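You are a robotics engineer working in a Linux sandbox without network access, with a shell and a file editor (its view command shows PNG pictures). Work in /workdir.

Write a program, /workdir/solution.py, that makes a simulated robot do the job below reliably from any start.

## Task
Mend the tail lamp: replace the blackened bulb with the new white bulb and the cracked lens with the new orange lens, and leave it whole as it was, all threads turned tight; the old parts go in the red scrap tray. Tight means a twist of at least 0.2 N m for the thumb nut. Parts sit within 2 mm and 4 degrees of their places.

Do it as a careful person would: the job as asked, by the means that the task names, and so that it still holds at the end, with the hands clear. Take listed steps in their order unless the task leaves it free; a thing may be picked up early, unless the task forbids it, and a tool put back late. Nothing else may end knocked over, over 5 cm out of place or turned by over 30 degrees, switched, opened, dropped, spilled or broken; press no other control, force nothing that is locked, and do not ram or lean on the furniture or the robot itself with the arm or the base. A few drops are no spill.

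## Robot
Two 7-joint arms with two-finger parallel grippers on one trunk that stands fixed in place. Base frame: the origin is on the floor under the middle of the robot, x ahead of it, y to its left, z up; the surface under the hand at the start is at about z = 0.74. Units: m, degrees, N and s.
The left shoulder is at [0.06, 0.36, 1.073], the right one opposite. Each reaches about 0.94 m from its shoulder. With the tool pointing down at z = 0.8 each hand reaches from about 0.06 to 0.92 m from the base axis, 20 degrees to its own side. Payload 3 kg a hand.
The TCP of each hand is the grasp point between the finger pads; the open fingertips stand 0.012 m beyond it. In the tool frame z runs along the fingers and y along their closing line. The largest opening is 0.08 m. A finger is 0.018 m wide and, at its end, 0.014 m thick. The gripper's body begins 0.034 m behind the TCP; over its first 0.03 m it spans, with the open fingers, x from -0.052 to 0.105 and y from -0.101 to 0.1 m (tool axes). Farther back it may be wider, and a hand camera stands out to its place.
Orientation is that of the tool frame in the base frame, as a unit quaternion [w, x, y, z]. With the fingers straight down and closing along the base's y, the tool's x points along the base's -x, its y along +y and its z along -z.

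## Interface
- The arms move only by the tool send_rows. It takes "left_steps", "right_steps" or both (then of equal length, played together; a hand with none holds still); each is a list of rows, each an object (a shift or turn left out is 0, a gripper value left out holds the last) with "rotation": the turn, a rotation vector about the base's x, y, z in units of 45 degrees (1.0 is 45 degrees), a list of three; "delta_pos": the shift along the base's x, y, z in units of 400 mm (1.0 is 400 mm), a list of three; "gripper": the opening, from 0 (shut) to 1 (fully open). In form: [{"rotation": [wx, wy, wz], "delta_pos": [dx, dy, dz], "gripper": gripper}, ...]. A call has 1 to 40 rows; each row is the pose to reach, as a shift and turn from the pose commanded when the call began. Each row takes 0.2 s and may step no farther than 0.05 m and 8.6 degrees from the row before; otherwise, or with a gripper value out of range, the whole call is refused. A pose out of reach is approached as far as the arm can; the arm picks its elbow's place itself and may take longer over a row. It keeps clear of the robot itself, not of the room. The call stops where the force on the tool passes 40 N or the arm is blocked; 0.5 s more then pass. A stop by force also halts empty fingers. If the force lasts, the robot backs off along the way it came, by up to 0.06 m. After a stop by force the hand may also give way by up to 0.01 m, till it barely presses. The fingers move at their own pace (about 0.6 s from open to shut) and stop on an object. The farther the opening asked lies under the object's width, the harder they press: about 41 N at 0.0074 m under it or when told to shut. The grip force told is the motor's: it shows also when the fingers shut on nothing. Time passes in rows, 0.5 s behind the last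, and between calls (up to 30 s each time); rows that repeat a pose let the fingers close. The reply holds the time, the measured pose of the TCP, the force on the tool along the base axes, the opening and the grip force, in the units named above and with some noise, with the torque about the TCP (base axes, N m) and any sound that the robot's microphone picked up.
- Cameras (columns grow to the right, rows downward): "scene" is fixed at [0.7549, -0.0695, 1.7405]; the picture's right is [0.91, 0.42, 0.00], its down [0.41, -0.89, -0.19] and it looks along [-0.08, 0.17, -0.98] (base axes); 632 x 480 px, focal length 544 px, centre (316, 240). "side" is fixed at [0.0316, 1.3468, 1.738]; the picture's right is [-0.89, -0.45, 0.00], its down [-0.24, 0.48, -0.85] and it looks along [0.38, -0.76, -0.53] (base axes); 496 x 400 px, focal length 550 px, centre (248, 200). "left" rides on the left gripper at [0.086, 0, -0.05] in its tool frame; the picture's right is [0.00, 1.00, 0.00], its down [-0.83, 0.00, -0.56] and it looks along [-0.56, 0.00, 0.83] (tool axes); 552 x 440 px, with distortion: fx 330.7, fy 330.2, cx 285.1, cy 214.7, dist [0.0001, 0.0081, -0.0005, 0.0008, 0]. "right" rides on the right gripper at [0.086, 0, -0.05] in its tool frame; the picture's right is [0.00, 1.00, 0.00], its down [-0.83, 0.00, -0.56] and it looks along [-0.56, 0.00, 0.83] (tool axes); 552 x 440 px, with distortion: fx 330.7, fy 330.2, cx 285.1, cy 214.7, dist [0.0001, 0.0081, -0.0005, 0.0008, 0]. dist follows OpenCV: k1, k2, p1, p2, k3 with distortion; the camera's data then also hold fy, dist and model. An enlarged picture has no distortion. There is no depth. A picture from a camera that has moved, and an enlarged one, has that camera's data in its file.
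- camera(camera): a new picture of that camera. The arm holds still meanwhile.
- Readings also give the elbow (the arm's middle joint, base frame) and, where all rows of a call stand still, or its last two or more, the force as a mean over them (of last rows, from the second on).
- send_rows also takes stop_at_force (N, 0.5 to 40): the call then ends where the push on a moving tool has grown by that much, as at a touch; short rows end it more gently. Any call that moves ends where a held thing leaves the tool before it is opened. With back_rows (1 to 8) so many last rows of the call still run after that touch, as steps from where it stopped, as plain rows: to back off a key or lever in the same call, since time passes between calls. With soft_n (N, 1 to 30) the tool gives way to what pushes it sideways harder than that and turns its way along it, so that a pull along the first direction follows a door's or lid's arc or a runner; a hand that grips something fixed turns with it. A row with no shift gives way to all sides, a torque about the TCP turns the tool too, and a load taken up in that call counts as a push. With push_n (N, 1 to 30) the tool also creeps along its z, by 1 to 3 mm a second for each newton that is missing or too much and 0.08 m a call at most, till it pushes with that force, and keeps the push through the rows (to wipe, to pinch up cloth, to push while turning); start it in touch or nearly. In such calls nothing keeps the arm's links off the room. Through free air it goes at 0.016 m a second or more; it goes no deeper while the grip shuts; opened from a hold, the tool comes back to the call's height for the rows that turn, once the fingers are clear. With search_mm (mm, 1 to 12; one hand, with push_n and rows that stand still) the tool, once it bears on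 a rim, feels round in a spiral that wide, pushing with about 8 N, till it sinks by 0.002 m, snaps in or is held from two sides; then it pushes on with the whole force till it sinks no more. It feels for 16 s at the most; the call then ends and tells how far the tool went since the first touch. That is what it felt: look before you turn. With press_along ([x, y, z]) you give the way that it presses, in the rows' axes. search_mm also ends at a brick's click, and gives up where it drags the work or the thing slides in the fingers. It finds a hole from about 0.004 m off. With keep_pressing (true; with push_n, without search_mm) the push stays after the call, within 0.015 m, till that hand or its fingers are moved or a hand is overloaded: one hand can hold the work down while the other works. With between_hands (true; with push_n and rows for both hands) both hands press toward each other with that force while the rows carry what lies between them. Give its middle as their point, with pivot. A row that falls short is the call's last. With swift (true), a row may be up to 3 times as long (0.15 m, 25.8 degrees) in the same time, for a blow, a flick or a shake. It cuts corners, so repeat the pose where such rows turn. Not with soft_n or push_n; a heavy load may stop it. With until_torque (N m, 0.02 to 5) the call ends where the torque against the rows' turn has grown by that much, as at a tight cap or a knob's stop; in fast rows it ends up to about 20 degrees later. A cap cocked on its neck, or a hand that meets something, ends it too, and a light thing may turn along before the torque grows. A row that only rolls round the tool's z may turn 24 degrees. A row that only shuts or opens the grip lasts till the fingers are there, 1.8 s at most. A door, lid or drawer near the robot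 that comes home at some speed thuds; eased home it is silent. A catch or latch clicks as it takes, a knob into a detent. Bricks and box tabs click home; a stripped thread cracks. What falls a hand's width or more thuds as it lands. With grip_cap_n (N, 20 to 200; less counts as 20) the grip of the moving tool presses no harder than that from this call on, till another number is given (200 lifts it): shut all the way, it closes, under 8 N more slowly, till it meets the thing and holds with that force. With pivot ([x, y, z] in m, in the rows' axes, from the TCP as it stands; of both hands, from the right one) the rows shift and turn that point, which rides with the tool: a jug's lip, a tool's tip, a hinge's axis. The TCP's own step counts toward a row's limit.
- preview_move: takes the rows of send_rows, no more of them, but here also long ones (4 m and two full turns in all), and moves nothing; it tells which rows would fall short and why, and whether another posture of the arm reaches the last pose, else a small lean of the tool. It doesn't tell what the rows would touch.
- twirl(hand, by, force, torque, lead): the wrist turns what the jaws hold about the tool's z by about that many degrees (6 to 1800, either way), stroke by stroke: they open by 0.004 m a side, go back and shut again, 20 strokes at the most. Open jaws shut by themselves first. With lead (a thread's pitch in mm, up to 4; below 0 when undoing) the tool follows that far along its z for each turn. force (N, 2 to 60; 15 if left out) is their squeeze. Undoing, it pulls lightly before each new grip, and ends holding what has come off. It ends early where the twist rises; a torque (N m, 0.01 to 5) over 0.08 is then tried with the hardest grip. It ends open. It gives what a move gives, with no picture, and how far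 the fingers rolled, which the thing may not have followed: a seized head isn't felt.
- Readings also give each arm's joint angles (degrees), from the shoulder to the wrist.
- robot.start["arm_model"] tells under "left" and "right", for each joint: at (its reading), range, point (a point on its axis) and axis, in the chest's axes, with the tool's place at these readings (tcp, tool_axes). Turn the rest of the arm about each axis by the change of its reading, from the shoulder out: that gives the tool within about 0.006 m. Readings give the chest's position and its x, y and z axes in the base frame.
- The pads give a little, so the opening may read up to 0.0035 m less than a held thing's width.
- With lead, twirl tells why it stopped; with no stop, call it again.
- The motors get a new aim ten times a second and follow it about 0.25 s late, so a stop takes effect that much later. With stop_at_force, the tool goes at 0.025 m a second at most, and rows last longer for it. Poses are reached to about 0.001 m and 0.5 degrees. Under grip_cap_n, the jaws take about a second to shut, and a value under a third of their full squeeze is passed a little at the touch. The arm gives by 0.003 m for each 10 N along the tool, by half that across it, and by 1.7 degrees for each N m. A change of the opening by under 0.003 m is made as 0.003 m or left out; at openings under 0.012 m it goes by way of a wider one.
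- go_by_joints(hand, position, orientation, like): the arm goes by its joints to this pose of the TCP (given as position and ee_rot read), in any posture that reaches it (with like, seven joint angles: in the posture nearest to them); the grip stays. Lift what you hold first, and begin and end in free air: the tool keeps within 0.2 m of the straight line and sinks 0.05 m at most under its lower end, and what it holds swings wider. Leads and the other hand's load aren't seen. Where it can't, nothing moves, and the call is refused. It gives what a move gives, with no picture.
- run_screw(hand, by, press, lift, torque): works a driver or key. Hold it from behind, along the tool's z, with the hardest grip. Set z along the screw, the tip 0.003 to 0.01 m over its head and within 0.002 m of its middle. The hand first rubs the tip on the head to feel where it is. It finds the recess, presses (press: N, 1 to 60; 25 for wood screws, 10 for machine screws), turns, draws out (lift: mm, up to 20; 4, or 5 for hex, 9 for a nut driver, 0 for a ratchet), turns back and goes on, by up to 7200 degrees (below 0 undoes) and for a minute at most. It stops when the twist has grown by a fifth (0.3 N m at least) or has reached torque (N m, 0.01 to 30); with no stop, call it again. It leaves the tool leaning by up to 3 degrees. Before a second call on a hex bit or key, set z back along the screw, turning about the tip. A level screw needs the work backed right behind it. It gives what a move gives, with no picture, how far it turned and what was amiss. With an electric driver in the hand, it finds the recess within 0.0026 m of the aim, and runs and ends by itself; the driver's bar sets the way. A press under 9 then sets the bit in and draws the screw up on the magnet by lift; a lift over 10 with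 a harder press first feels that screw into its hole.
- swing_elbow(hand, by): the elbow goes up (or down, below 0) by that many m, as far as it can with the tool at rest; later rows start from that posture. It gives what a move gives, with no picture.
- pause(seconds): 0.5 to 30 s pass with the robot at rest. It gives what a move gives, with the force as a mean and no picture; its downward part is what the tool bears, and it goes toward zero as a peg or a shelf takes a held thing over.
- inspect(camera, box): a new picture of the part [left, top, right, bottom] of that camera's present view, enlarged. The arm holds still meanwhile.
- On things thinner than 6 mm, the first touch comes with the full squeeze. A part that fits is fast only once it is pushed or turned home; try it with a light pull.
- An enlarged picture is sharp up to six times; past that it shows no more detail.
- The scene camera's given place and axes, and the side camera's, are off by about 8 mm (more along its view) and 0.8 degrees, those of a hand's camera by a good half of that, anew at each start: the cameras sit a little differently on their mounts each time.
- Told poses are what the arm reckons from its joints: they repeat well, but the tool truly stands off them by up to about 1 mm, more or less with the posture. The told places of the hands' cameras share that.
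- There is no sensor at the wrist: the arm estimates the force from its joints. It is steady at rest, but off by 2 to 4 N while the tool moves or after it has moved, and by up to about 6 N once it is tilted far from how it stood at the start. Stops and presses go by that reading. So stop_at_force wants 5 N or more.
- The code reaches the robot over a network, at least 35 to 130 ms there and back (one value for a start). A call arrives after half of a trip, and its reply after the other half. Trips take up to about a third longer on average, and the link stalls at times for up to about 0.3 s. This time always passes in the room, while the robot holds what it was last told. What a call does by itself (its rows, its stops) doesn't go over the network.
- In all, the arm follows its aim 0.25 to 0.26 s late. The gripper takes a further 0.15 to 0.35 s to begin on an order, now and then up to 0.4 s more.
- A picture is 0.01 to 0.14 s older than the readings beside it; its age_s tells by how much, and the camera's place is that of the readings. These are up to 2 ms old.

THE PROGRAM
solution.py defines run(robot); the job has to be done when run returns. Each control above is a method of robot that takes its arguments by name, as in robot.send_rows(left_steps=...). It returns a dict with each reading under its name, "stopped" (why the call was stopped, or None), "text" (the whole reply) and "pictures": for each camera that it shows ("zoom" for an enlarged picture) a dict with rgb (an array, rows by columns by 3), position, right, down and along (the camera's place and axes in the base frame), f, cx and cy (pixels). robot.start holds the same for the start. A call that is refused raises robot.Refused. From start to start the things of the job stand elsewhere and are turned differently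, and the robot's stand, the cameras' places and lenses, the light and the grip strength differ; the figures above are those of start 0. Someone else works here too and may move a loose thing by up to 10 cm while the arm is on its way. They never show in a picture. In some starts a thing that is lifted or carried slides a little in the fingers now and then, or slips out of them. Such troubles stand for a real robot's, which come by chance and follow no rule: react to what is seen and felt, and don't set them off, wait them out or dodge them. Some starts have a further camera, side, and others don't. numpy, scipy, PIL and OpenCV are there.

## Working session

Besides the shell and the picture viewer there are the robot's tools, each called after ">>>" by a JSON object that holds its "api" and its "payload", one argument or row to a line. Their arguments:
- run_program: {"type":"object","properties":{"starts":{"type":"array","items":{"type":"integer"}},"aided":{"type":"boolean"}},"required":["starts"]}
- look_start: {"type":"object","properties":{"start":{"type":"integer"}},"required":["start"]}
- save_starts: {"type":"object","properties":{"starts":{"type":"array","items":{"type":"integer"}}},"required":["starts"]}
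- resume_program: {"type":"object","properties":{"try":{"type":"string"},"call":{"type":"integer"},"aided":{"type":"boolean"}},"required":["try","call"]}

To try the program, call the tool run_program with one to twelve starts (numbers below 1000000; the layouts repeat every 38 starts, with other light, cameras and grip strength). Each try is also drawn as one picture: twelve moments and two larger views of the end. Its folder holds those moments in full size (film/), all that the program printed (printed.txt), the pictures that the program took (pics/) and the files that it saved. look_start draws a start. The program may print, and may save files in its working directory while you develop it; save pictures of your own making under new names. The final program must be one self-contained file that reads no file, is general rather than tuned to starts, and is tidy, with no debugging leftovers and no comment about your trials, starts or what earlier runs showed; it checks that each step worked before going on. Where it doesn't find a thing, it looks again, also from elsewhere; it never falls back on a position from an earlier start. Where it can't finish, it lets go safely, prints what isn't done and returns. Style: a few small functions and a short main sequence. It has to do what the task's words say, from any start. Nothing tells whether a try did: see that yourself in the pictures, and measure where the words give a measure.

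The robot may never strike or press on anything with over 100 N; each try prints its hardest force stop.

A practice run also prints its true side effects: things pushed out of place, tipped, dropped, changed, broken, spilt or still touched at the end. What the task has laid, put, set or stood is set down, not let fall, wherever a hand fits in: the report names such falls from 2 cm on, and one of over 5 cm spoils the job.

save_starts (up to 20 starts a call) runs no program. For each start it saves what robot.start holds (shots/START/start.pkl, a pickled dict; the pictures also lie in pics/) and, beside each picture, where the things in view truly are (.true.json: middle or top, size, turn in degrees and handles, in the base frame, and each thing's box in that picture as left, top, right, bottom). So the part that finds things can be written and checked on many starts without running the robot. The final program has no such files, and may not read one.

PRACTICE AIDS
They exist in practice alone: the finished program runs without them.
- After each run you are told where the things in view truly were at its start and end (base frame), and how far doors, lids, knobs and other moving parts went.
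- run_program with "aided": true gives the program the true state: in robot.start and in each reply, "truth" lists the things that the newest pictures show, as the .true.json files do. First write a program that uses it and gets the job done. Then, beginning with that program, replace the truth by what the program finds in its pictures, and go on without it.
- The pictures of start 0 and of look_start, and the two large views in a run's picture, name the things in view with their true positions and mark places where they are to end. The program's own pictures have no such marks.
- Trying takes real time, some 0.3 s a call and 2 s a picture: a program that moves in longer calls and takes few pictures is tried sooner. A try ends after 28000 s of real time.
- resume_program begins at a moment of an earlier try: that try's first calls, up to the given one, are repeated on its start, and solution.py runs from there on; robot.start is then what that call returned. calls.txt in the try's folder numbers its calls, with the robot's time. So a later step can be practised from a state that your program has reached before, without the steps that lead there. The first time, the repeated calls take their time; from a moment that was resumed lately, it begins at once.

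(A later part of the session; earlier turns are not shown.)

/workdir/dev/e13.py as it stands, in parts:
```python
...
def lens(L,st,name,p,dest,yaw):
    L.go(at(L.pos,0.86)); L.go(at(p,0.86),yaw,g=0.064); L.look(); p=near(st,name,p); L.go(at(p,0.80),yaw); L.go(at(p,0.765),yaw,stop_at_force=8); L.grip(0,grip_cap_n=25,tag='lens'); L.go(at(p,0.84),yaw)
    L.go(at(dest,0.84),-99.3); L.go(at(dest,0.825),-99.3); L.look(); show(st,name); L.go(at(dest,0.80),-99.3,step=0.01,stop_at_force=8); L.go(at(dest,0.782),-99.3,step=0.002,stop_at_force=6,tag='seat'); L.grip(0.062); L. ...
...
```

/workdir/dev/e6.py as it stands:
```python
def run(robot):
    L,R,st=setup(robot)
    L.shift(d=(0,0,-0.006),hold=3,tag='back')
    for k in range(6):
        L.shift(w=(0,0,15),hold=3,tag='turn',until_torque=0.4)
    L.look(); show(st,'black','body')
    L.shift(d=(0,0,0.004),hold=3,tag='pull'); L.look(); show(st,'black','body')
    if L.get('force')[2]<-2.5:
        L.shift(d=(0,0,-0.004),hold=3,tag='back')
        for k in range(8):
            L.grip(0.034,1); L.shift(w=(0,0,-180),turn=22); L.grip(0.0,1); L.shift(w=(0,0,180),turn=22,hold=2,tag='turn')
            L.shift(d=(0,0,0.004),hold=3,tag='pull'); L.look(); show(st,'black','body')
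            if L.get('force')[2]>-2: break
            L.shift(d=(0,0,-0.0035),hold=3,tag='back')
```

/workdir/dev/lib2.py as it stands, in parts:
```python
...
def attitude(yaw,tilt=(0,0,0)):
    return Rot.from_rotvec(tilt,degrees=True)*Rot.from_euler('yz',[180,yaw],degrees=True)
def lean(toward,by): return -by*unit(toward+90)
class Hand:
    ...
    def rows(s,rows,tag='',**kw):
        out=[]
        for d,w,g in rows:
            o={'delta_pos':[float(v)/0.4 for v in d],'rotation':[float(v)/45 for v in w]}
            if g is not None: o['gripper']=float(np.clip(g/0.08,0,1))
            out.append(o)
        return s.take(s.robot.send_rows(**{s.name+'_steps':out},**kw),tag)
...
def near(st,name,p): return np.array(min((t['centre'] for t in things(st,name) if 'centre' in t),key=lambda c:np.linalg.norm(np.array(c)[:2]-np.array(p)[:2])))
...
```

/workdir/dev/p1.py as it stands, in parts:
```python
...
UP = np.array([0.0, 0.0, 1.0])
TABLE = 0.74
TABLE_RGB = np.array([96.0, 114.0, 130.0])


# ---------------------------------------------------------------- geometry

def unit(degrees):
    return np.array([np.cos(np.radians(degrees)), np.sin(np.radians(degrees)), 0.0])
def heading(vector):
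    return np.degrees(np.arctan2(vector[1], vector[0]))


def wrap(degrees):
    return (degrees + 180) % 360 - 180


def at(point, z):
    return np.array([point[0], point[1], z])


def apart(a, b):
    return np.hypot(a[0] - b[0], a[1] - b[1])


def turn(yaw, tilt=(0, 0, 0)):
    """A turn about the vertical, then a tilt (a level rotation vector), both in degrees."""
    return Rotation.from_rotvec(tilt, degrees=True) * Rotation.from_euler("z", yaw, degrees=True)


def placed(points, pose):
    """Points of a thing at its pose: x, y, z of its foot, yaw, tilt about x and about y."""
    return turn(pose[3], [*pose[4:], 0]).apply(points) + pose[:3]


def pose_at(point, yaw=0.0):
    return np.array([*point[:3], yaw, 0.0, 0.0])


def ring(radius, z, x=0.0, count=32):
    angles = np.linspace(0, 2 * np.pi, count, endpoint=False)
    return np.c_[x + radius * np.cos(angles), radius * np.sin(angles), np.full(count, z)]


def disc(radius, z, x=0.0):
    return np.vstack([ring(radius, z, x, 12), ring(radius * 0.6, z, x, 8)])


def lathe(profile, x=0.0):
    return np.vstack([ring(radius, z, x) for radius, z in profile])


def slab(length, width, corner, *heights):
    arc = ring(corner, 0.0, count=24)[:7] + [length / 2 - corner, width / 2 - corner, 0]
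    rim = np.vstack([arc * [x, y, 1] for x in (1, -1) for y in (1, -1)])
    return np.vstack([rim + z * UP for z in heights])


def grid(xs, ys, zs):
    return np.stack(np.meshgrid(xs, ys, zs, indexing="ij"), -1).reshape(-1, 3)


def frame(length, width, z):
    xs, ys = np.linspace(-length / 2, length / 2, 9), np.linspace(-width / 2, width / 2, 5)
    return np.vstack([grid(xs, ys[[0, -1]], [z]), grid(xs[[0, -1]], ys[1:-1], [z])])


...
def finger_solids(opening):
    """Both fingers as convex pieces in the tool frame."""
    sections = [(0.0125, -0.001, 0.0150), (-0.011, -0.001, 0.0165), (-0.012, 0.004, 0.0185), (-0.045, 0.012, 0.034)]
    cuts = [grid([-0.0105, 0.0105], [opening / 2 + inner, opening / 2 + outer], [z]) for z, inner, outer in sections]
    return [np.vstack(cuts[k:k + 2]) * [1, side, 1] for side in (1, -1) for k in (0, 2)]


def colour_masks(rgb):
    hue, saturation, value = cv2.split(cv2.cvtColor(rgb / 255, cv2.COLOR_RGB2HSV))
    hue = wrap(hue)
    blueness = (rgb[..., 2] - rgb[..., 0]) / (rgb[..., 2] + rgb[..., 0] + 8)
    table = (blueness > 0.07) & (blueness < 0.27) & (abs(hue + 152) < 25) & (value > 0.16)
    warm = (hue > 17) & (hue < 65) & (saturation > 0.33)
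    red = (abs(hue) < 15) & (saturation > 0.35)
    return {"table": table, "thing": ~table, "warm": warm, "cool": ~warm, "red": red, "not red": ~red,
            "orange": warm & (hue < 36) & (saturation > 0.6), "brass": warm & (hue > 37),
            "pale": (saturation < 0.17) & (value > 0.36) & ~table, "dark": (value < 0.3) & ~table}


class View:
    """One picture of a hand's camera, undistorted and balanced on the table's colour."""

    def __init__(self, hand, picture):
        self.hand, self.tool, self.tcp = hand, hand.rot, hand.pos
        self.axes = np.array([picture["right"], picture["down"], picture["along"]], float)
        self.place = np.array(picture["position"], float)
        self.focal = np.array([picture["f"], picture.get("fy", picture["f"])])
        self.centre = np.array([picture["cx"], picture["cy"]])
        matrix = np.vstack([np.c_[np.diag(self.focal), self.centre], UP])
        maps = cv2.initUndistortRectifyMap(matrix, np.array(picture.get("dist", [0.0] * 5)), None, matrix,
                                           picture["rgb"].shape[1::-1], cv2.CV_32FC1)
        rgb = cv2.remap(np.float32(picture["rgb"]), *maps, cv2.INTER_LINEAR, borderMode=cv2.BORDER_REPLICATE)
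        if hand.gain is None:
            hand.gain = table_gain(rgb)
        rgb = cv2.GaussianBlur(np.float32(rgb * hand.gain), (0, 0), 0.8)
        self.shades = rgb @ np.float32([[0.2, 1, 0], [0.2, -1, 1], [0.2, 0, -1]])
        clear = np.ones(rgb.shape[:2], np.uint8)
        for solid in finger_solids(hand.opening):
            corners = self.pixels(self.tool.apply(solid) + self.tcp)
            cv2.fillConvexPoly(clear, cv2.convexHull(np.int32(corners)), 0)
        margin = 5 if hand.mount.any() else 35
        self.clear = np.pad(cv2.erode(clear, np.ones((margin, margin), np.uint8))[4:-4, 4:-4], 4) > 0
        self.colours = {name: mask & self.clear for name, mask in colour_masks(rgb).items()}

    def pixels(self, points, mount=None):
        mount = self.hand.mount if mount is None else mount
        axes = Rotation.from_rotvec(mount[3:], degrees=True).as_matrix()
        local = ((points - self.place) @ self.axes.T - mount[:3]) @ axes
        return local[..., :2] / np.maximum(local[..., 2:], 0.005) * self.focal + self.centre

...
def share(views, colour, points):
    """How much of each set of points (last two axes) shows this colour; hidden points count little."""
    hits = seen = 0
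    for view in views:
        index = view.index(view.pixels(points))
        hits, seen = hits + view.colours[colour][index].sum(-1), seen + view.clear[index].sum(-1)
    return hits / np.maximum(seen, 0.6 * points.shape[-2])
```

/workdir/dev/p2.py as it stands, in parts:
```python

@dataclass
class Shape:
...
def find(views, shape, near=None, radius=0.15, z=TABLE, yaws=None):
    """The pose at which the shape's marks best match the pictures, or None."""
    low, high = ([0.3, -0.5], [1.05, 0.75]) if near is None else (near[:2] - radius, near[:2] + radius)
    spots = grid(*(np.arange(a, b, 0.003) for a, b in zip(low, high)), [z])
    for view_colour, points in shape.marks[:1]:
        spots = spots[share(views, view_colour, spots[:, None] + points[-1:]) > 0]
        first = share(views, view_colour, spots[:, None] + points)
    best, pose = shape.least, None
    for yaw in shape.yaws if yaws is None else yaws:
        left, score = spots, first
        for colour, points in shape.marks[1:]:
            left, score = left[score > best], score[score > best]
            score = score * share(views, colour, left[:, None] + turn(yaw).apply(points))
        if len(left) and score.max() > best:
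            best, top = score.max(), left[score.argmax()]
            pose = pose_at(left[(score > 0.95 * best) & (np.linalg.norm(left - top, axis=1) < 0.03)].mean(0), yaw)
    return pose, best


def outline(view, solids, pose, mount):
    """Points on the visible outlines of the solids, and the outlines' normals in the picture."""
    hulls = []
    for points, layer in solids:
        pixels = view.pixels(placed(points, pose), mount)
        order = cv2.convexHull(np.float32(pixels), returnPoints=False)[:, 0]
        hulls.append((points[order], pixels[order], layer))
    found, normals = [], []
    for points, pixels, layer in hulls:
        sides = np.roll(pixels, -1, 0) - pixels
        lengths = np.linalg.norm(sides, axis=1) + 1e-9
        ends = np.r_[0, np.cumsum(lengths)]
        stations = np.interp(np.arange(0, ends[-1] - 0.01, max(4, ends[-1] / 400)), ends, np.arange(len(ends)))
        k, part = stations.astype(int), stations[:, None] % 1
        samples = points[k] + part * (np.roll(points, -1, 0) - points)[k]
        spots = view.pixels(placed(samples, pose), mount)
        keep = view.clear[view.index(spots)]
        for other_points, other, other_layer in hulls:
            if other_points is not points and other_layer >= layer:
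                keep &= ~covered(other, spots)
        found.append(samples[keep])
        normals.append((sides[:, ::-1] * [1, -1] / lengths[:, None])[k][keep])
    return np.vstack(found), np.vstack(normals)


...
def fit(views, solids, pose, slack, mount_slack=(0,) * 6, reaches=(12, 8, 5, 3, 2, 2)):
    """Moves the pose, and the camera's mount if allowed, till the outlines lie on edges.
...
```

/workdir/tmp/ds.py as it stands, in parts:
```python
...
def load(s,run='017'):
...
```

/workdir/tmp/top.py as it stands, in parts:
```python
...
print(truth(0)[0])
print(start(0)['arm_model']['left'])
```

View /workdir/tmp/m.png

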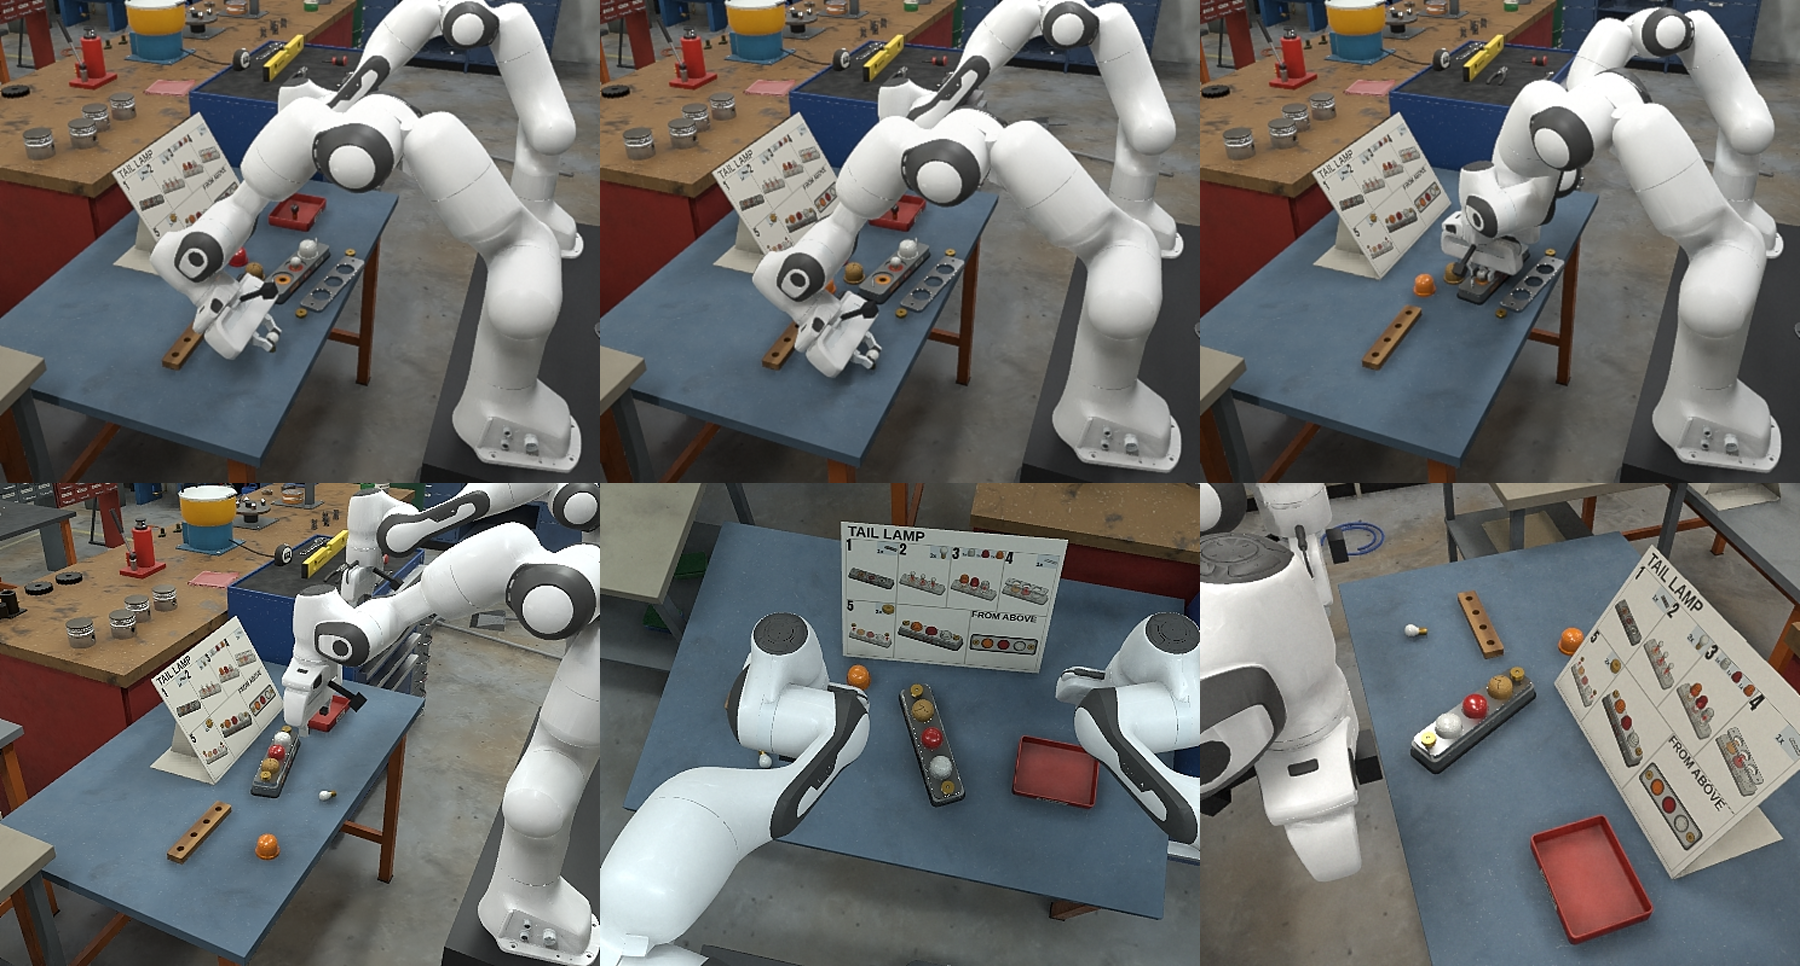

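```bash
cd /workdir; python3 - <<'E'
s=open('dev/p1.py').read()
s=s.replace('''TABLE_RGB = np.array([96.0, 114.0, 130.0])
''','''TABLE_RGB = np.array([96.0, 114.0, 130.0])


class Trouble(Exception):
    """A step didn't go as it should."""
''')
s=s.replace('''def placed(''','''def attitude(yaw, lean=0.0):
    """The tool pointing down and leaning toward the heading yaw; its camera is on the opposite side."""
    return Rotation.from_euler("yz", [180 - lean, yaw], degrees=True)


def placed(''')
s=s.replace('''        for solid in finger_solids(hand.opening):
''','''        for solid in finger_solids(hand.opening) + ([] if see_load else hand.load_solids()):
''').replace("def __init__(self, hand, picture):","def __init__(self, hand, picture, see_load=False):")
s=s.replace('''(value < 0.3) & ~table}''','''(value < 0.3) & (saturation < 0.35) & ~table}''')
open('dev/p1.py','w').write(s)
s=open('dev/p2.py').read()
a=s.index('@dataclass'); b=s.index('def outline')
s=s[:a]+'''@dataclass(eq=False)
class Shape:
    """How a thing looks: colour marks to find it by, and convex solids with their layers to fit it by."""
    marks: list
    solids: list
    yaws: tuple = (0.0,)
    least: float = 0.45
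    rest: float = 0.0

    @property
    def points(self):
        return np.vstack([points for points, _ in self.solids])


def find(views, shape, near=None, radius=0.15, floor=TABLE):
    """The pose at which the shape's marks best match the pictures, or None."""
    low, high = ([0.3, -0.5], [1.05, 0.75]) if near is None else (near[:2] - radius, near[:2] + radius)
    spots = grid(*(np.arange(a, b, 0.003) for a, b in zip(low, high)), [floor + shape.rest])
    colour, points = shape.marks[0]
    spots = spots[share(views, colour, spots[:, None] + points[::7]) > 0]
    first = share(views, colour, spots[:, None] + points)
    best, pose = shape.least, None
    for yaw in shape.yaws:
        left, score = spots, first
        for colour, points in shape.marks[1:]:
            left, score = left[score > 0.95 * best], score[score > 0.95 * best]
            score = score * share(views, colour, left[:, None] + turn(yaw).apply(points))
        if len(left) and score.max() > best:
            best, top = score.max(), left[score.argmax()]
            pose = pose_at(left[(score > 0.95 * best) & (np.linalg.norm(left - top, axis=1) < 0.03)].mean(0), yaw)
    return pose


'''+s[b:]
open('dev/p2.py','w').write(s)
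E
cat > dev/p3.py <<'E'


# ---------------------------------------------------------------- the things

STUD, SOCKET = 0.106, -0.062
FACE, BEZEL_TOP, LENS_TOP = 0.028, 0.038, 0.062
LAMP_FOOT = slab(0.256, 0.072, 0.012, 0.0)
LENS_DOME = [(0.0219, 0.024), (0.0206, 0.032), (0.017, 0.037), (0.010, 0.040)]
LENS_SOLIDS = [(lathe([(0.026, 0.0), (0.026, 0.005)]), 0), (lathe([(0.022, 0.005)] + LENS_DOME), 0)]
GLOBE = lathe([(0.013 * np.cos(a), 0.013 * np.sin(a)) for a in np.linspace(-1.4, 1.4, 15)])
BULB_SOLIDS = [(np.vstack([GLOBE, ring(0.007, -0.015)]), 0), (lathe([(0.007, -0.031), (0.007, -0.015)]), 0)]
ON_ITS_SIDE = Rotation.from_euler("y", -80, degrees=True)


def lens_shape(colour):
    return Shape([(colour, disc(0.015, 0.022)), ("cool", ring(0.04, 0.02)), ("table", ring(0.04, 0.008))], LENS_SOLIDS)


def standing_bulb(colour):
    return Shape([(colour, disc(0.009, 0.0)), ("table", ring(0.02, 0.0))], BULB_SOLIDS, rest=0.031)


def lying_bulb(colour):
    base = ON_ITS_SIDE.apply(grid([0.0], [-0.004, 0.0, 0.004], [-0.028, -0.024, -0.02]))
    marks = [(colour, disc(0.009, 0.0)), ("table", ring(0.02, 0.0)), ("warm", base)]
    return Shape(marks, [(ON_ITS_SIDE.apply(points), 0) for points, _ in BULB_SOLIDS], tuple(range(0, 360, 10)),
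                 least=0.25, rest=0.013)


NUT = Shape([("brass", disc(0.0095, 0.011)), ("table", ring(0.021, 0.008))],
            [(lathe([(0.0126, 0.0055), (0.0126, 0.0145), (0.012, 0.0153)]), 0)], least=0.55)
BEZEL = Shape([("table", disc(0.012, 0.01)), ("thing", ring(0.026, 0.01)),
               ("thing", grid([-0.114, -0.094, -0.031, 0.031, 0.094, 0.114], [-0.018, 0.018], [0.01])),
               ("table", np.vstack([disc(0.012, 0.01, SOCKET), disc(0.012, 0.01, -SOCKET)]))],
              [(slab(0.24, 0.057, 0.012, 0.0102), 0)] + [(ring(0.023, 0.0102, x), 1) for x in (SOCKET, 0, -SOCKET)],
              tuple(range(0, 180, 3)), least=0.3)
TRAY = Shape([("red", disc(0.04, 0.015)), ("red", frame(0.145, 0.105, 0.026)), ("not red", frame(0.185, 0.145, 0.02))],
             [(np.vstack([slab(0.16, 0.12, 0.008, 0.03), slab(0.156, 0.116, 0.008, 0.002)]), 0)],
             tuple(range(0, 180, 6)), least=0.4)
LAMP_MARKS = [("red", disc(0.014, 0.052)), ("not red", ring(0.04, 0.04)), ("pale", disc(0.014, 0.052, -SOCKET)),
              ("thing", frame(0.23, 0.05, FACE)), ("table", frame(0.3, 0.12, 0.015))]


@dataclass(eq=False)
class Part:
    """A loose thing: its shapes, how it is gripped, and its seat in the lamp."""
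    name: str
    shapes: list
    width: float = 0.0
    grip: float = 0.0
    seat: tuple = (0.0, 0.0, 0.0)
    colour: str = "thing"
    place: str = "table"
    pose: np.ndarray = None
    shape: Shape = field(init=False)

    def __post_init__(self):
        self.shape = self.shapes[0]

    def outline(self):
        return placed(self.shape.points, self.pose)


def measure(views, part, near=None, radius=0.15):
    """Looks for the part on the table, and notes its pose if it is there."""
    best = 0.5, None, None
    for shape in part.shapes:
        pose = find(views, shape, near, radius)
        if pose is not None:
            slack = [0.004, 0.004, 0.0005, 5.0 * (len(shape.yaws) > 1), 0, 0]
            pose, _, matched = fit(views, shape.solids, pose, slack)
            best = max(best, (matched, pose, shape), key=lambda entry: entry[0])
    if best[1] is not None:
        part.pose, part.shape, part.place = best[1], best[2], "table"
    return best[1] is not None


# ---------------------------------------------------------------- moving

class Hand:
    """One arm: its readings, its camera, what it holds, and its moves."""

    def __init__(self, robot, name, readings):
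        self.robot, self.name, self.readings = robot, name, readings
        self.side = 1 if name == "left" else -1
        self.shoulder = np.add(readings["chest position"], readings["arm_model"][name]["point"][0])
        self.gain, self.mount = None, np.zeros(6)
        self.load, self.hang, self.load_turn = None, None, None

    @property
    def pos(self):
        return np.array(self.readings[f"{self.name}_position"])

    @property
    def rot(self):
        return Rotation.from_quat(np.roll(self.readings[f"{self.name}_ee_rot"], -1))

    @property
    def opening(self):
        return self.readings[f"{self.name}_gripper_width"]

    @property
    def push(self):
        return self.readings[f"{self.name}_force"][2]

    @property
    def stance(self):
        yaw, pitch, _ = (self.rot * attitude(0).inv()).as_euler("ZYX", degrees=True)
        return self.unwound(self.pos, yaw), -pitch

    def bearing(self, points):
        return heading((points - self.shoulder).T)

    def unwound(self, points, yaw):
        """The yaw as seen from the middle of the wrist's range."""
        middle = self.bearing(points) - 45 * self.side
        return middle + wrap(yaw - middle)

    def reaches(self, points, yaw, lean=0.0, stretch=0.69):
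        """Whether the wrist can turn so far and stays within this stretch from the shoulder."""
        along = attitude(yaw, lean).apply(UP)
        flange = points - 0.207 * along - self.shoulder
        deep = flange @ along
        wide = np.sqrt((flange ** 2).sum(-1) - deep ** 2) - 0.088
        return (np.hypot(deep, wide) < stretch) & (abs(wrap(yaw - self.bearing(points) + 45 * self.side)) < 148)

    def within_reach(self, point, radius=0.76):
        centre = at(self.shoulder, point[2])
        return centre + (point - centre) * min(1.0, radius / apart(point, centre))

    def load_solids(self):
        if self.load is None:
            return []
        return [self.load_turn.apply(points) * 1.12 + self.hang for points, _ in self.load.shape.solids]

    def look(self):
        return View(self, self.robot.camera(camera=self.name)["pictures"][self.name])

    def send(self, rows, **options):
        """Plays rows of (shift, turn, opening); a stop that wasn't asked for, or a lost load, is trouble."""
        steps = [{"delta_pos": (np.array(shift) / 0.4).tolist(), "rotation": (np.array(spin) / 45).tolist(),
                  **({} if opening is None else {"gripper": float(np.clip(opening / 0.08, 0, 1))})}
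                 for shift, spin, opening in rows]
        try:
            reply = self.robot.send_rows(**{f"{self.name}_steps": steps}, **options)
        except self.robot.Refused as refusal:
            raise Trouble(f"a move was refused: {refusal}")
        self.readings.update(reply)
        if self.load and ("left the tool" in (reply["stopped"] or "") or self.opening < self.load.width - 0.008):
            lost, self.load = self.load, None
            lost.place, lost.pose = "lost", pose_at(at(self.pos, TABLE), lost.pose[3])
            raise Trouble(f"the {lost.name} slipped out of the fingers")
        if reply["stopped"] and not {"stop_at_force", "until_torque", "push_n"} & set(options):
            raise Trouble(f"the {self.name} hand was stopped: {reply['stopped']}")
        return reply

    def way(self, point, yaw, lean, step):
        """A straight way to a pose, as rows of x, y, z, yaw and lean."""
        start, end = np.r_[self.pos, self.stance], np.r_[point, self.unwound(point, yaw), lean]
        count = int(max(np.linalg.norm((end - start)[:3]) / step, np.linalg.norm((end - start)[3:]) / 7.5)) + 1
        return np.linspace(start, end, count + 1)

    def follow(self, way, opening=None, **options):
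        """Goes along a way; tells whether it was stopped by a touch."""
        point, rot = self.pos, self.rot
        for first in range(1, len(way), 22):
            poses = [(row[:3], attitude(*row[3:])) for row in way[first:first + 22]]
            rows = [(p - point, (r * rot.inv()).as_rotvec(degrees=True), opening) for p, r in poses]
            if self.send(rows, **options)["stopped"]:
                return True
            point, rot = poses[-1]
        return False

    def go(self, point, yaw, lean=0.0, step=0.04, **options):
        return self.follow(self.way(point, yaw, lean, step), **options)

    def settle(self, point, yaw, lean=0.0):
        for _ in range(3):
            if np.linalg.norm(point - self.pos) > 0.0004 or abs(wrap(yaw - self.stance[0])) > 0.3:
                self.go(point, yaw, lean)

    def shift(self, by, step=0.03, **options):
        count = int(np.linalg.norm(by) / step) + 1
        return self.send([(by * k / count, np.zeros(3), None) for k in range(1, count + 1)], **options)

    def touch_down(self, depth):
        """Goes down slowly; tells whether it met something."""
        return bool(self.shift(-depth * UP, 0.002, stop_at_force=5)["stopped"])

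    def grip(self, opening, **options):
        return self.send([(np.zeros(3), np.zeros(3), opening)], **options)

    def clasp(self, name, width, squeeze):
        self.grip(0.0, grip_cap_n=squeeze)
        if abs(self.opening - width) > 0.003:
            raise Trouble(f"the fingers didn't close on the {name}")

    def take(self, part, squeeze=25):
        self.clasp(part.name, part.width, squeeze)
        self.load, part.place = part, "hand"
        self.hang = self.rot.inv().apply(part.pose[:3] - self.pos) * [1, 0, 1]
        self.load_turn = self.rot.inv() * turn(part.pose[3])

    def let_go(self, by=0.014):
        self.load = None
        self.grip(min(0.08, self.opening + by))

    def back_off(self, by=0.045):
        self.shift(by * (0.6 * UP - 0.4 * self.rot.apply(UP)))


def hand_points(opening):
    """Points on the fingers, the gripper's body, its camera and the wrist, in the tool frame."""
    across = np.linspace(-0.101, 0.101, 15)
    return np.vstack([grid([-0.009, 0.009], np.outer([1, -1], [opening / 2, opening / 2 + 0.014]).ravel(), [0.012]),
                      grid([-0.034, -0.017, 0, 0.017, 0.034], across, [-0.034]), grid([-0.052, 0.052], across, [-0.064]),
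                      grid([0.068, 0.086, 0.105], [-0.02, 0, 0.02], [-0.034]), ring(0.06, -0.12), ring(0.075, -0.2)])


# ---------------------------------------------------------------- the table

class Room:
    """Where the table is bare, and how high things stand on it."""
    CELL, CORNER, SIZE = 0.005, np.array([0.15, -0.65]), (210, 300)

    def __init__(self):
        xs, ys = (corner + self.CELL * np.arange(size) for corner, size in zip(self.CORNER, self.SIZE))
        self.cells = grid(xs, ys, [TABLE]).reshape(*self.SIZE, 3)
        self.bare, self.tall = np.zeros(self.SIZE, bool), np.zeros(self.SIZE)

    def index(self, points):
        cells = np.rint((points[..., :2] - self.CORNER) / self.CELL).astype(int)
        return tuple(np.moveaxis(np.clip(cells, 0, np.array(self.SIZE) - 1), -1, 0))

    def note(self, view):
        seen = view.colours["table"][view.index(view.pixels(self.cells))]
        self.bare |= ndimage.binary_closing(ndimage.binary_opening(seen))

    def chart(self, views):
        """Starts afresh. A wide covered area behind the table's near edge is the leaflet, which slopes back."""
        self.bare[:] = False
        for view in views:
            self.note(view)
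        patches, _ = ndimage.label(self.bare)
        self.bare = patches == np.bincount(patches[self.bare]).argmax()
        edge = np.percentile(self.cells[self.bare][:, 0], 1)
        covered_area = ~self.bare & (self.cells[..., 0] > edge + 0.2)
        wide = ndimage.distance_transform_edt(covered_area) * self.CELL > 0.085
        leaflet = covered_area & (ndimage.distance_transform_edt(~wide) * self.CELL < 0.125)
        self.tall = np.minimum(2.1 * self.CELL * np.cumsum(leaflet, 0), 0.27) * leaflet

    def under(self, points, margin=0.0):
        """The cells under the convex outline of these points."""
        mask = np.zeros(self.SIZE, np.uint8)
        cv2.fillConvexPoly(mask, cv2.convexHull(np.int32(np.c_[self.index(points)[::-1]])), 1)
        return ndimage.distance_transform_edt(mask == 0) * self.CELL <= margin

    def clearance(self, heights, points):
        """How far each set of points (last two axes) stays over what stands under it."""
        return (points[..., 2] - TABLE - heights[self.index(points)]).min(-1)
E
cat > dev/p4.py <<'E'


# ---------------------------------------------------------------- the job

SURVEY = [((0.58, 0.45), 20), ((0.7, 0.36), 8), ((0.68, -0.04), 8), ((0.52, 0.08), 20)]
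STROKE = 80


class Job:
    def __init__(self, robot):
        readings = dict(robot.start)
        self.left, self.right = Hand(robot, "left", readings), Hand(robot, "right", readings)
        self.room, self.lamp, self.lamp_home, self.survey_views = Room(), None, None, []
        self.tray = Part("scrap tray", [TRAY])
        self.nuts = [Part("thumb nut", [NUT], 0.0242, 0.0145, (x, 0, BEZEL_TOP), "brass", "lamp") for x in (-STUD, STUD)]
        self.bezel = Part("bezel", [BEZEL], 0.0565, 0.0138, (0, 0, FACE), place="lamp")
        self.old_lens, self.new_lens = (
            Part(name, [lens_shape(colour)], 0.0438, 0.025, (SOCKET, 0, 0.022), "warm", place)
            for name, colour, place in (("cracked lens", "warm", "lamp"), ("new lens", "orange", "table")))
        self.old_bulb, self.new_bulb = (
            Part(name, [standing_bulb(colour), lying_bulb(colour)], 0.024, 0.006, (SOCKET, 0, 0.037), colour, place)
            for name, colour, place in (("blackened bulb", "dark", "lamp"), ("new bulb", "pale", "table")))
        self.parts = [*self.nuts, self.bezel, self.old_lens, self.new_lens, self.old_bulb, self.new_bulb]
        self.loosened = set()

    # ------------------------------------------------------------ getting about

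    def heights(self, *ignored):
        """The height of everything on the table but the ignored parts, grown by a margin."""
        heights = np.where(self.room.bare, 0.0, 0.045)
        for part in ignored:
            if part.pose is not None and part.place == "table":
                heights[self.room.under(part.outline(), 0.012)] = 0.0
        for part in self.parts:
            if part not in ignored and part.pose is not None and part.place == "table":
                heights[self.room.under(part.outline())] = 0.045
        if self.lamp is not None and "lamp" not in ignored:
            heights[self.room.under(placed(LAMP_FOOT, self.lamp))] = LENS_TOP + 0.003
        return ndimage.maximum_filter(np.maximum(heights, self.room.tall), 3)

    def travel(self, hand, point, yaw, lean=0.0, opening=None):
        """Goes to a pose in free air, rising only as far as what lies on the way demands."""
        other = self.right if hand is self.left else self.left
        if not other.load and other.opening > 0.07 and apart(other.pos, self.rest_point(other)) > 0.05:
            self.retire(other)
        points = np.vstack([hand_points(hand.opening), *hand.load_solids()])
        heights = ndimage.maximum_filter(self.heights(), 5)
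        way = hand.way(point, yaw, lean, 0.03)
        lifts = [0.008 - self.room.clearance(heights, attitude(*row[3:]).apply(points) + row[:3]) for row in way]
        high = way + np.outer(ndimage.maximum_filter1d(np.maximum(lifts, 0), 3), [0, 0, 1, 0, 0])
        corners = np.vstack([way[0], high, way[-1]])
        legs = [np.linspace(a, b, int(np.ceil(np.linalg.norm((b - a)[:3]) / 0.045)) + 1 + (a[3:] != b[3:]).any()
                            * (np.linalg.norm((b - a)[:3]) == 0))[1:] for a, b in zip(corners, corners[1:])]
        hand.follow(np.vstack([way[:1], *legs]), opening)

    @staticmethod
    def rest_point(hand):
        return np.array([0.4, 0.42 * hand.side, 1.04])

    def retire(self, hand):
        if apart(hand.pos, self.rest_point(hand)) > 0.05:
            yaw, _ = hand.stance
            hand.go(at(hand.within_reach(hand.pos, 0.72), max(hand.pos[2], 0.96)), yaw, opening=0.08)
            hand.go(self.rest_point(hand), 0.0, opening=0.08)
E
echo
```

```text
(no output)
```

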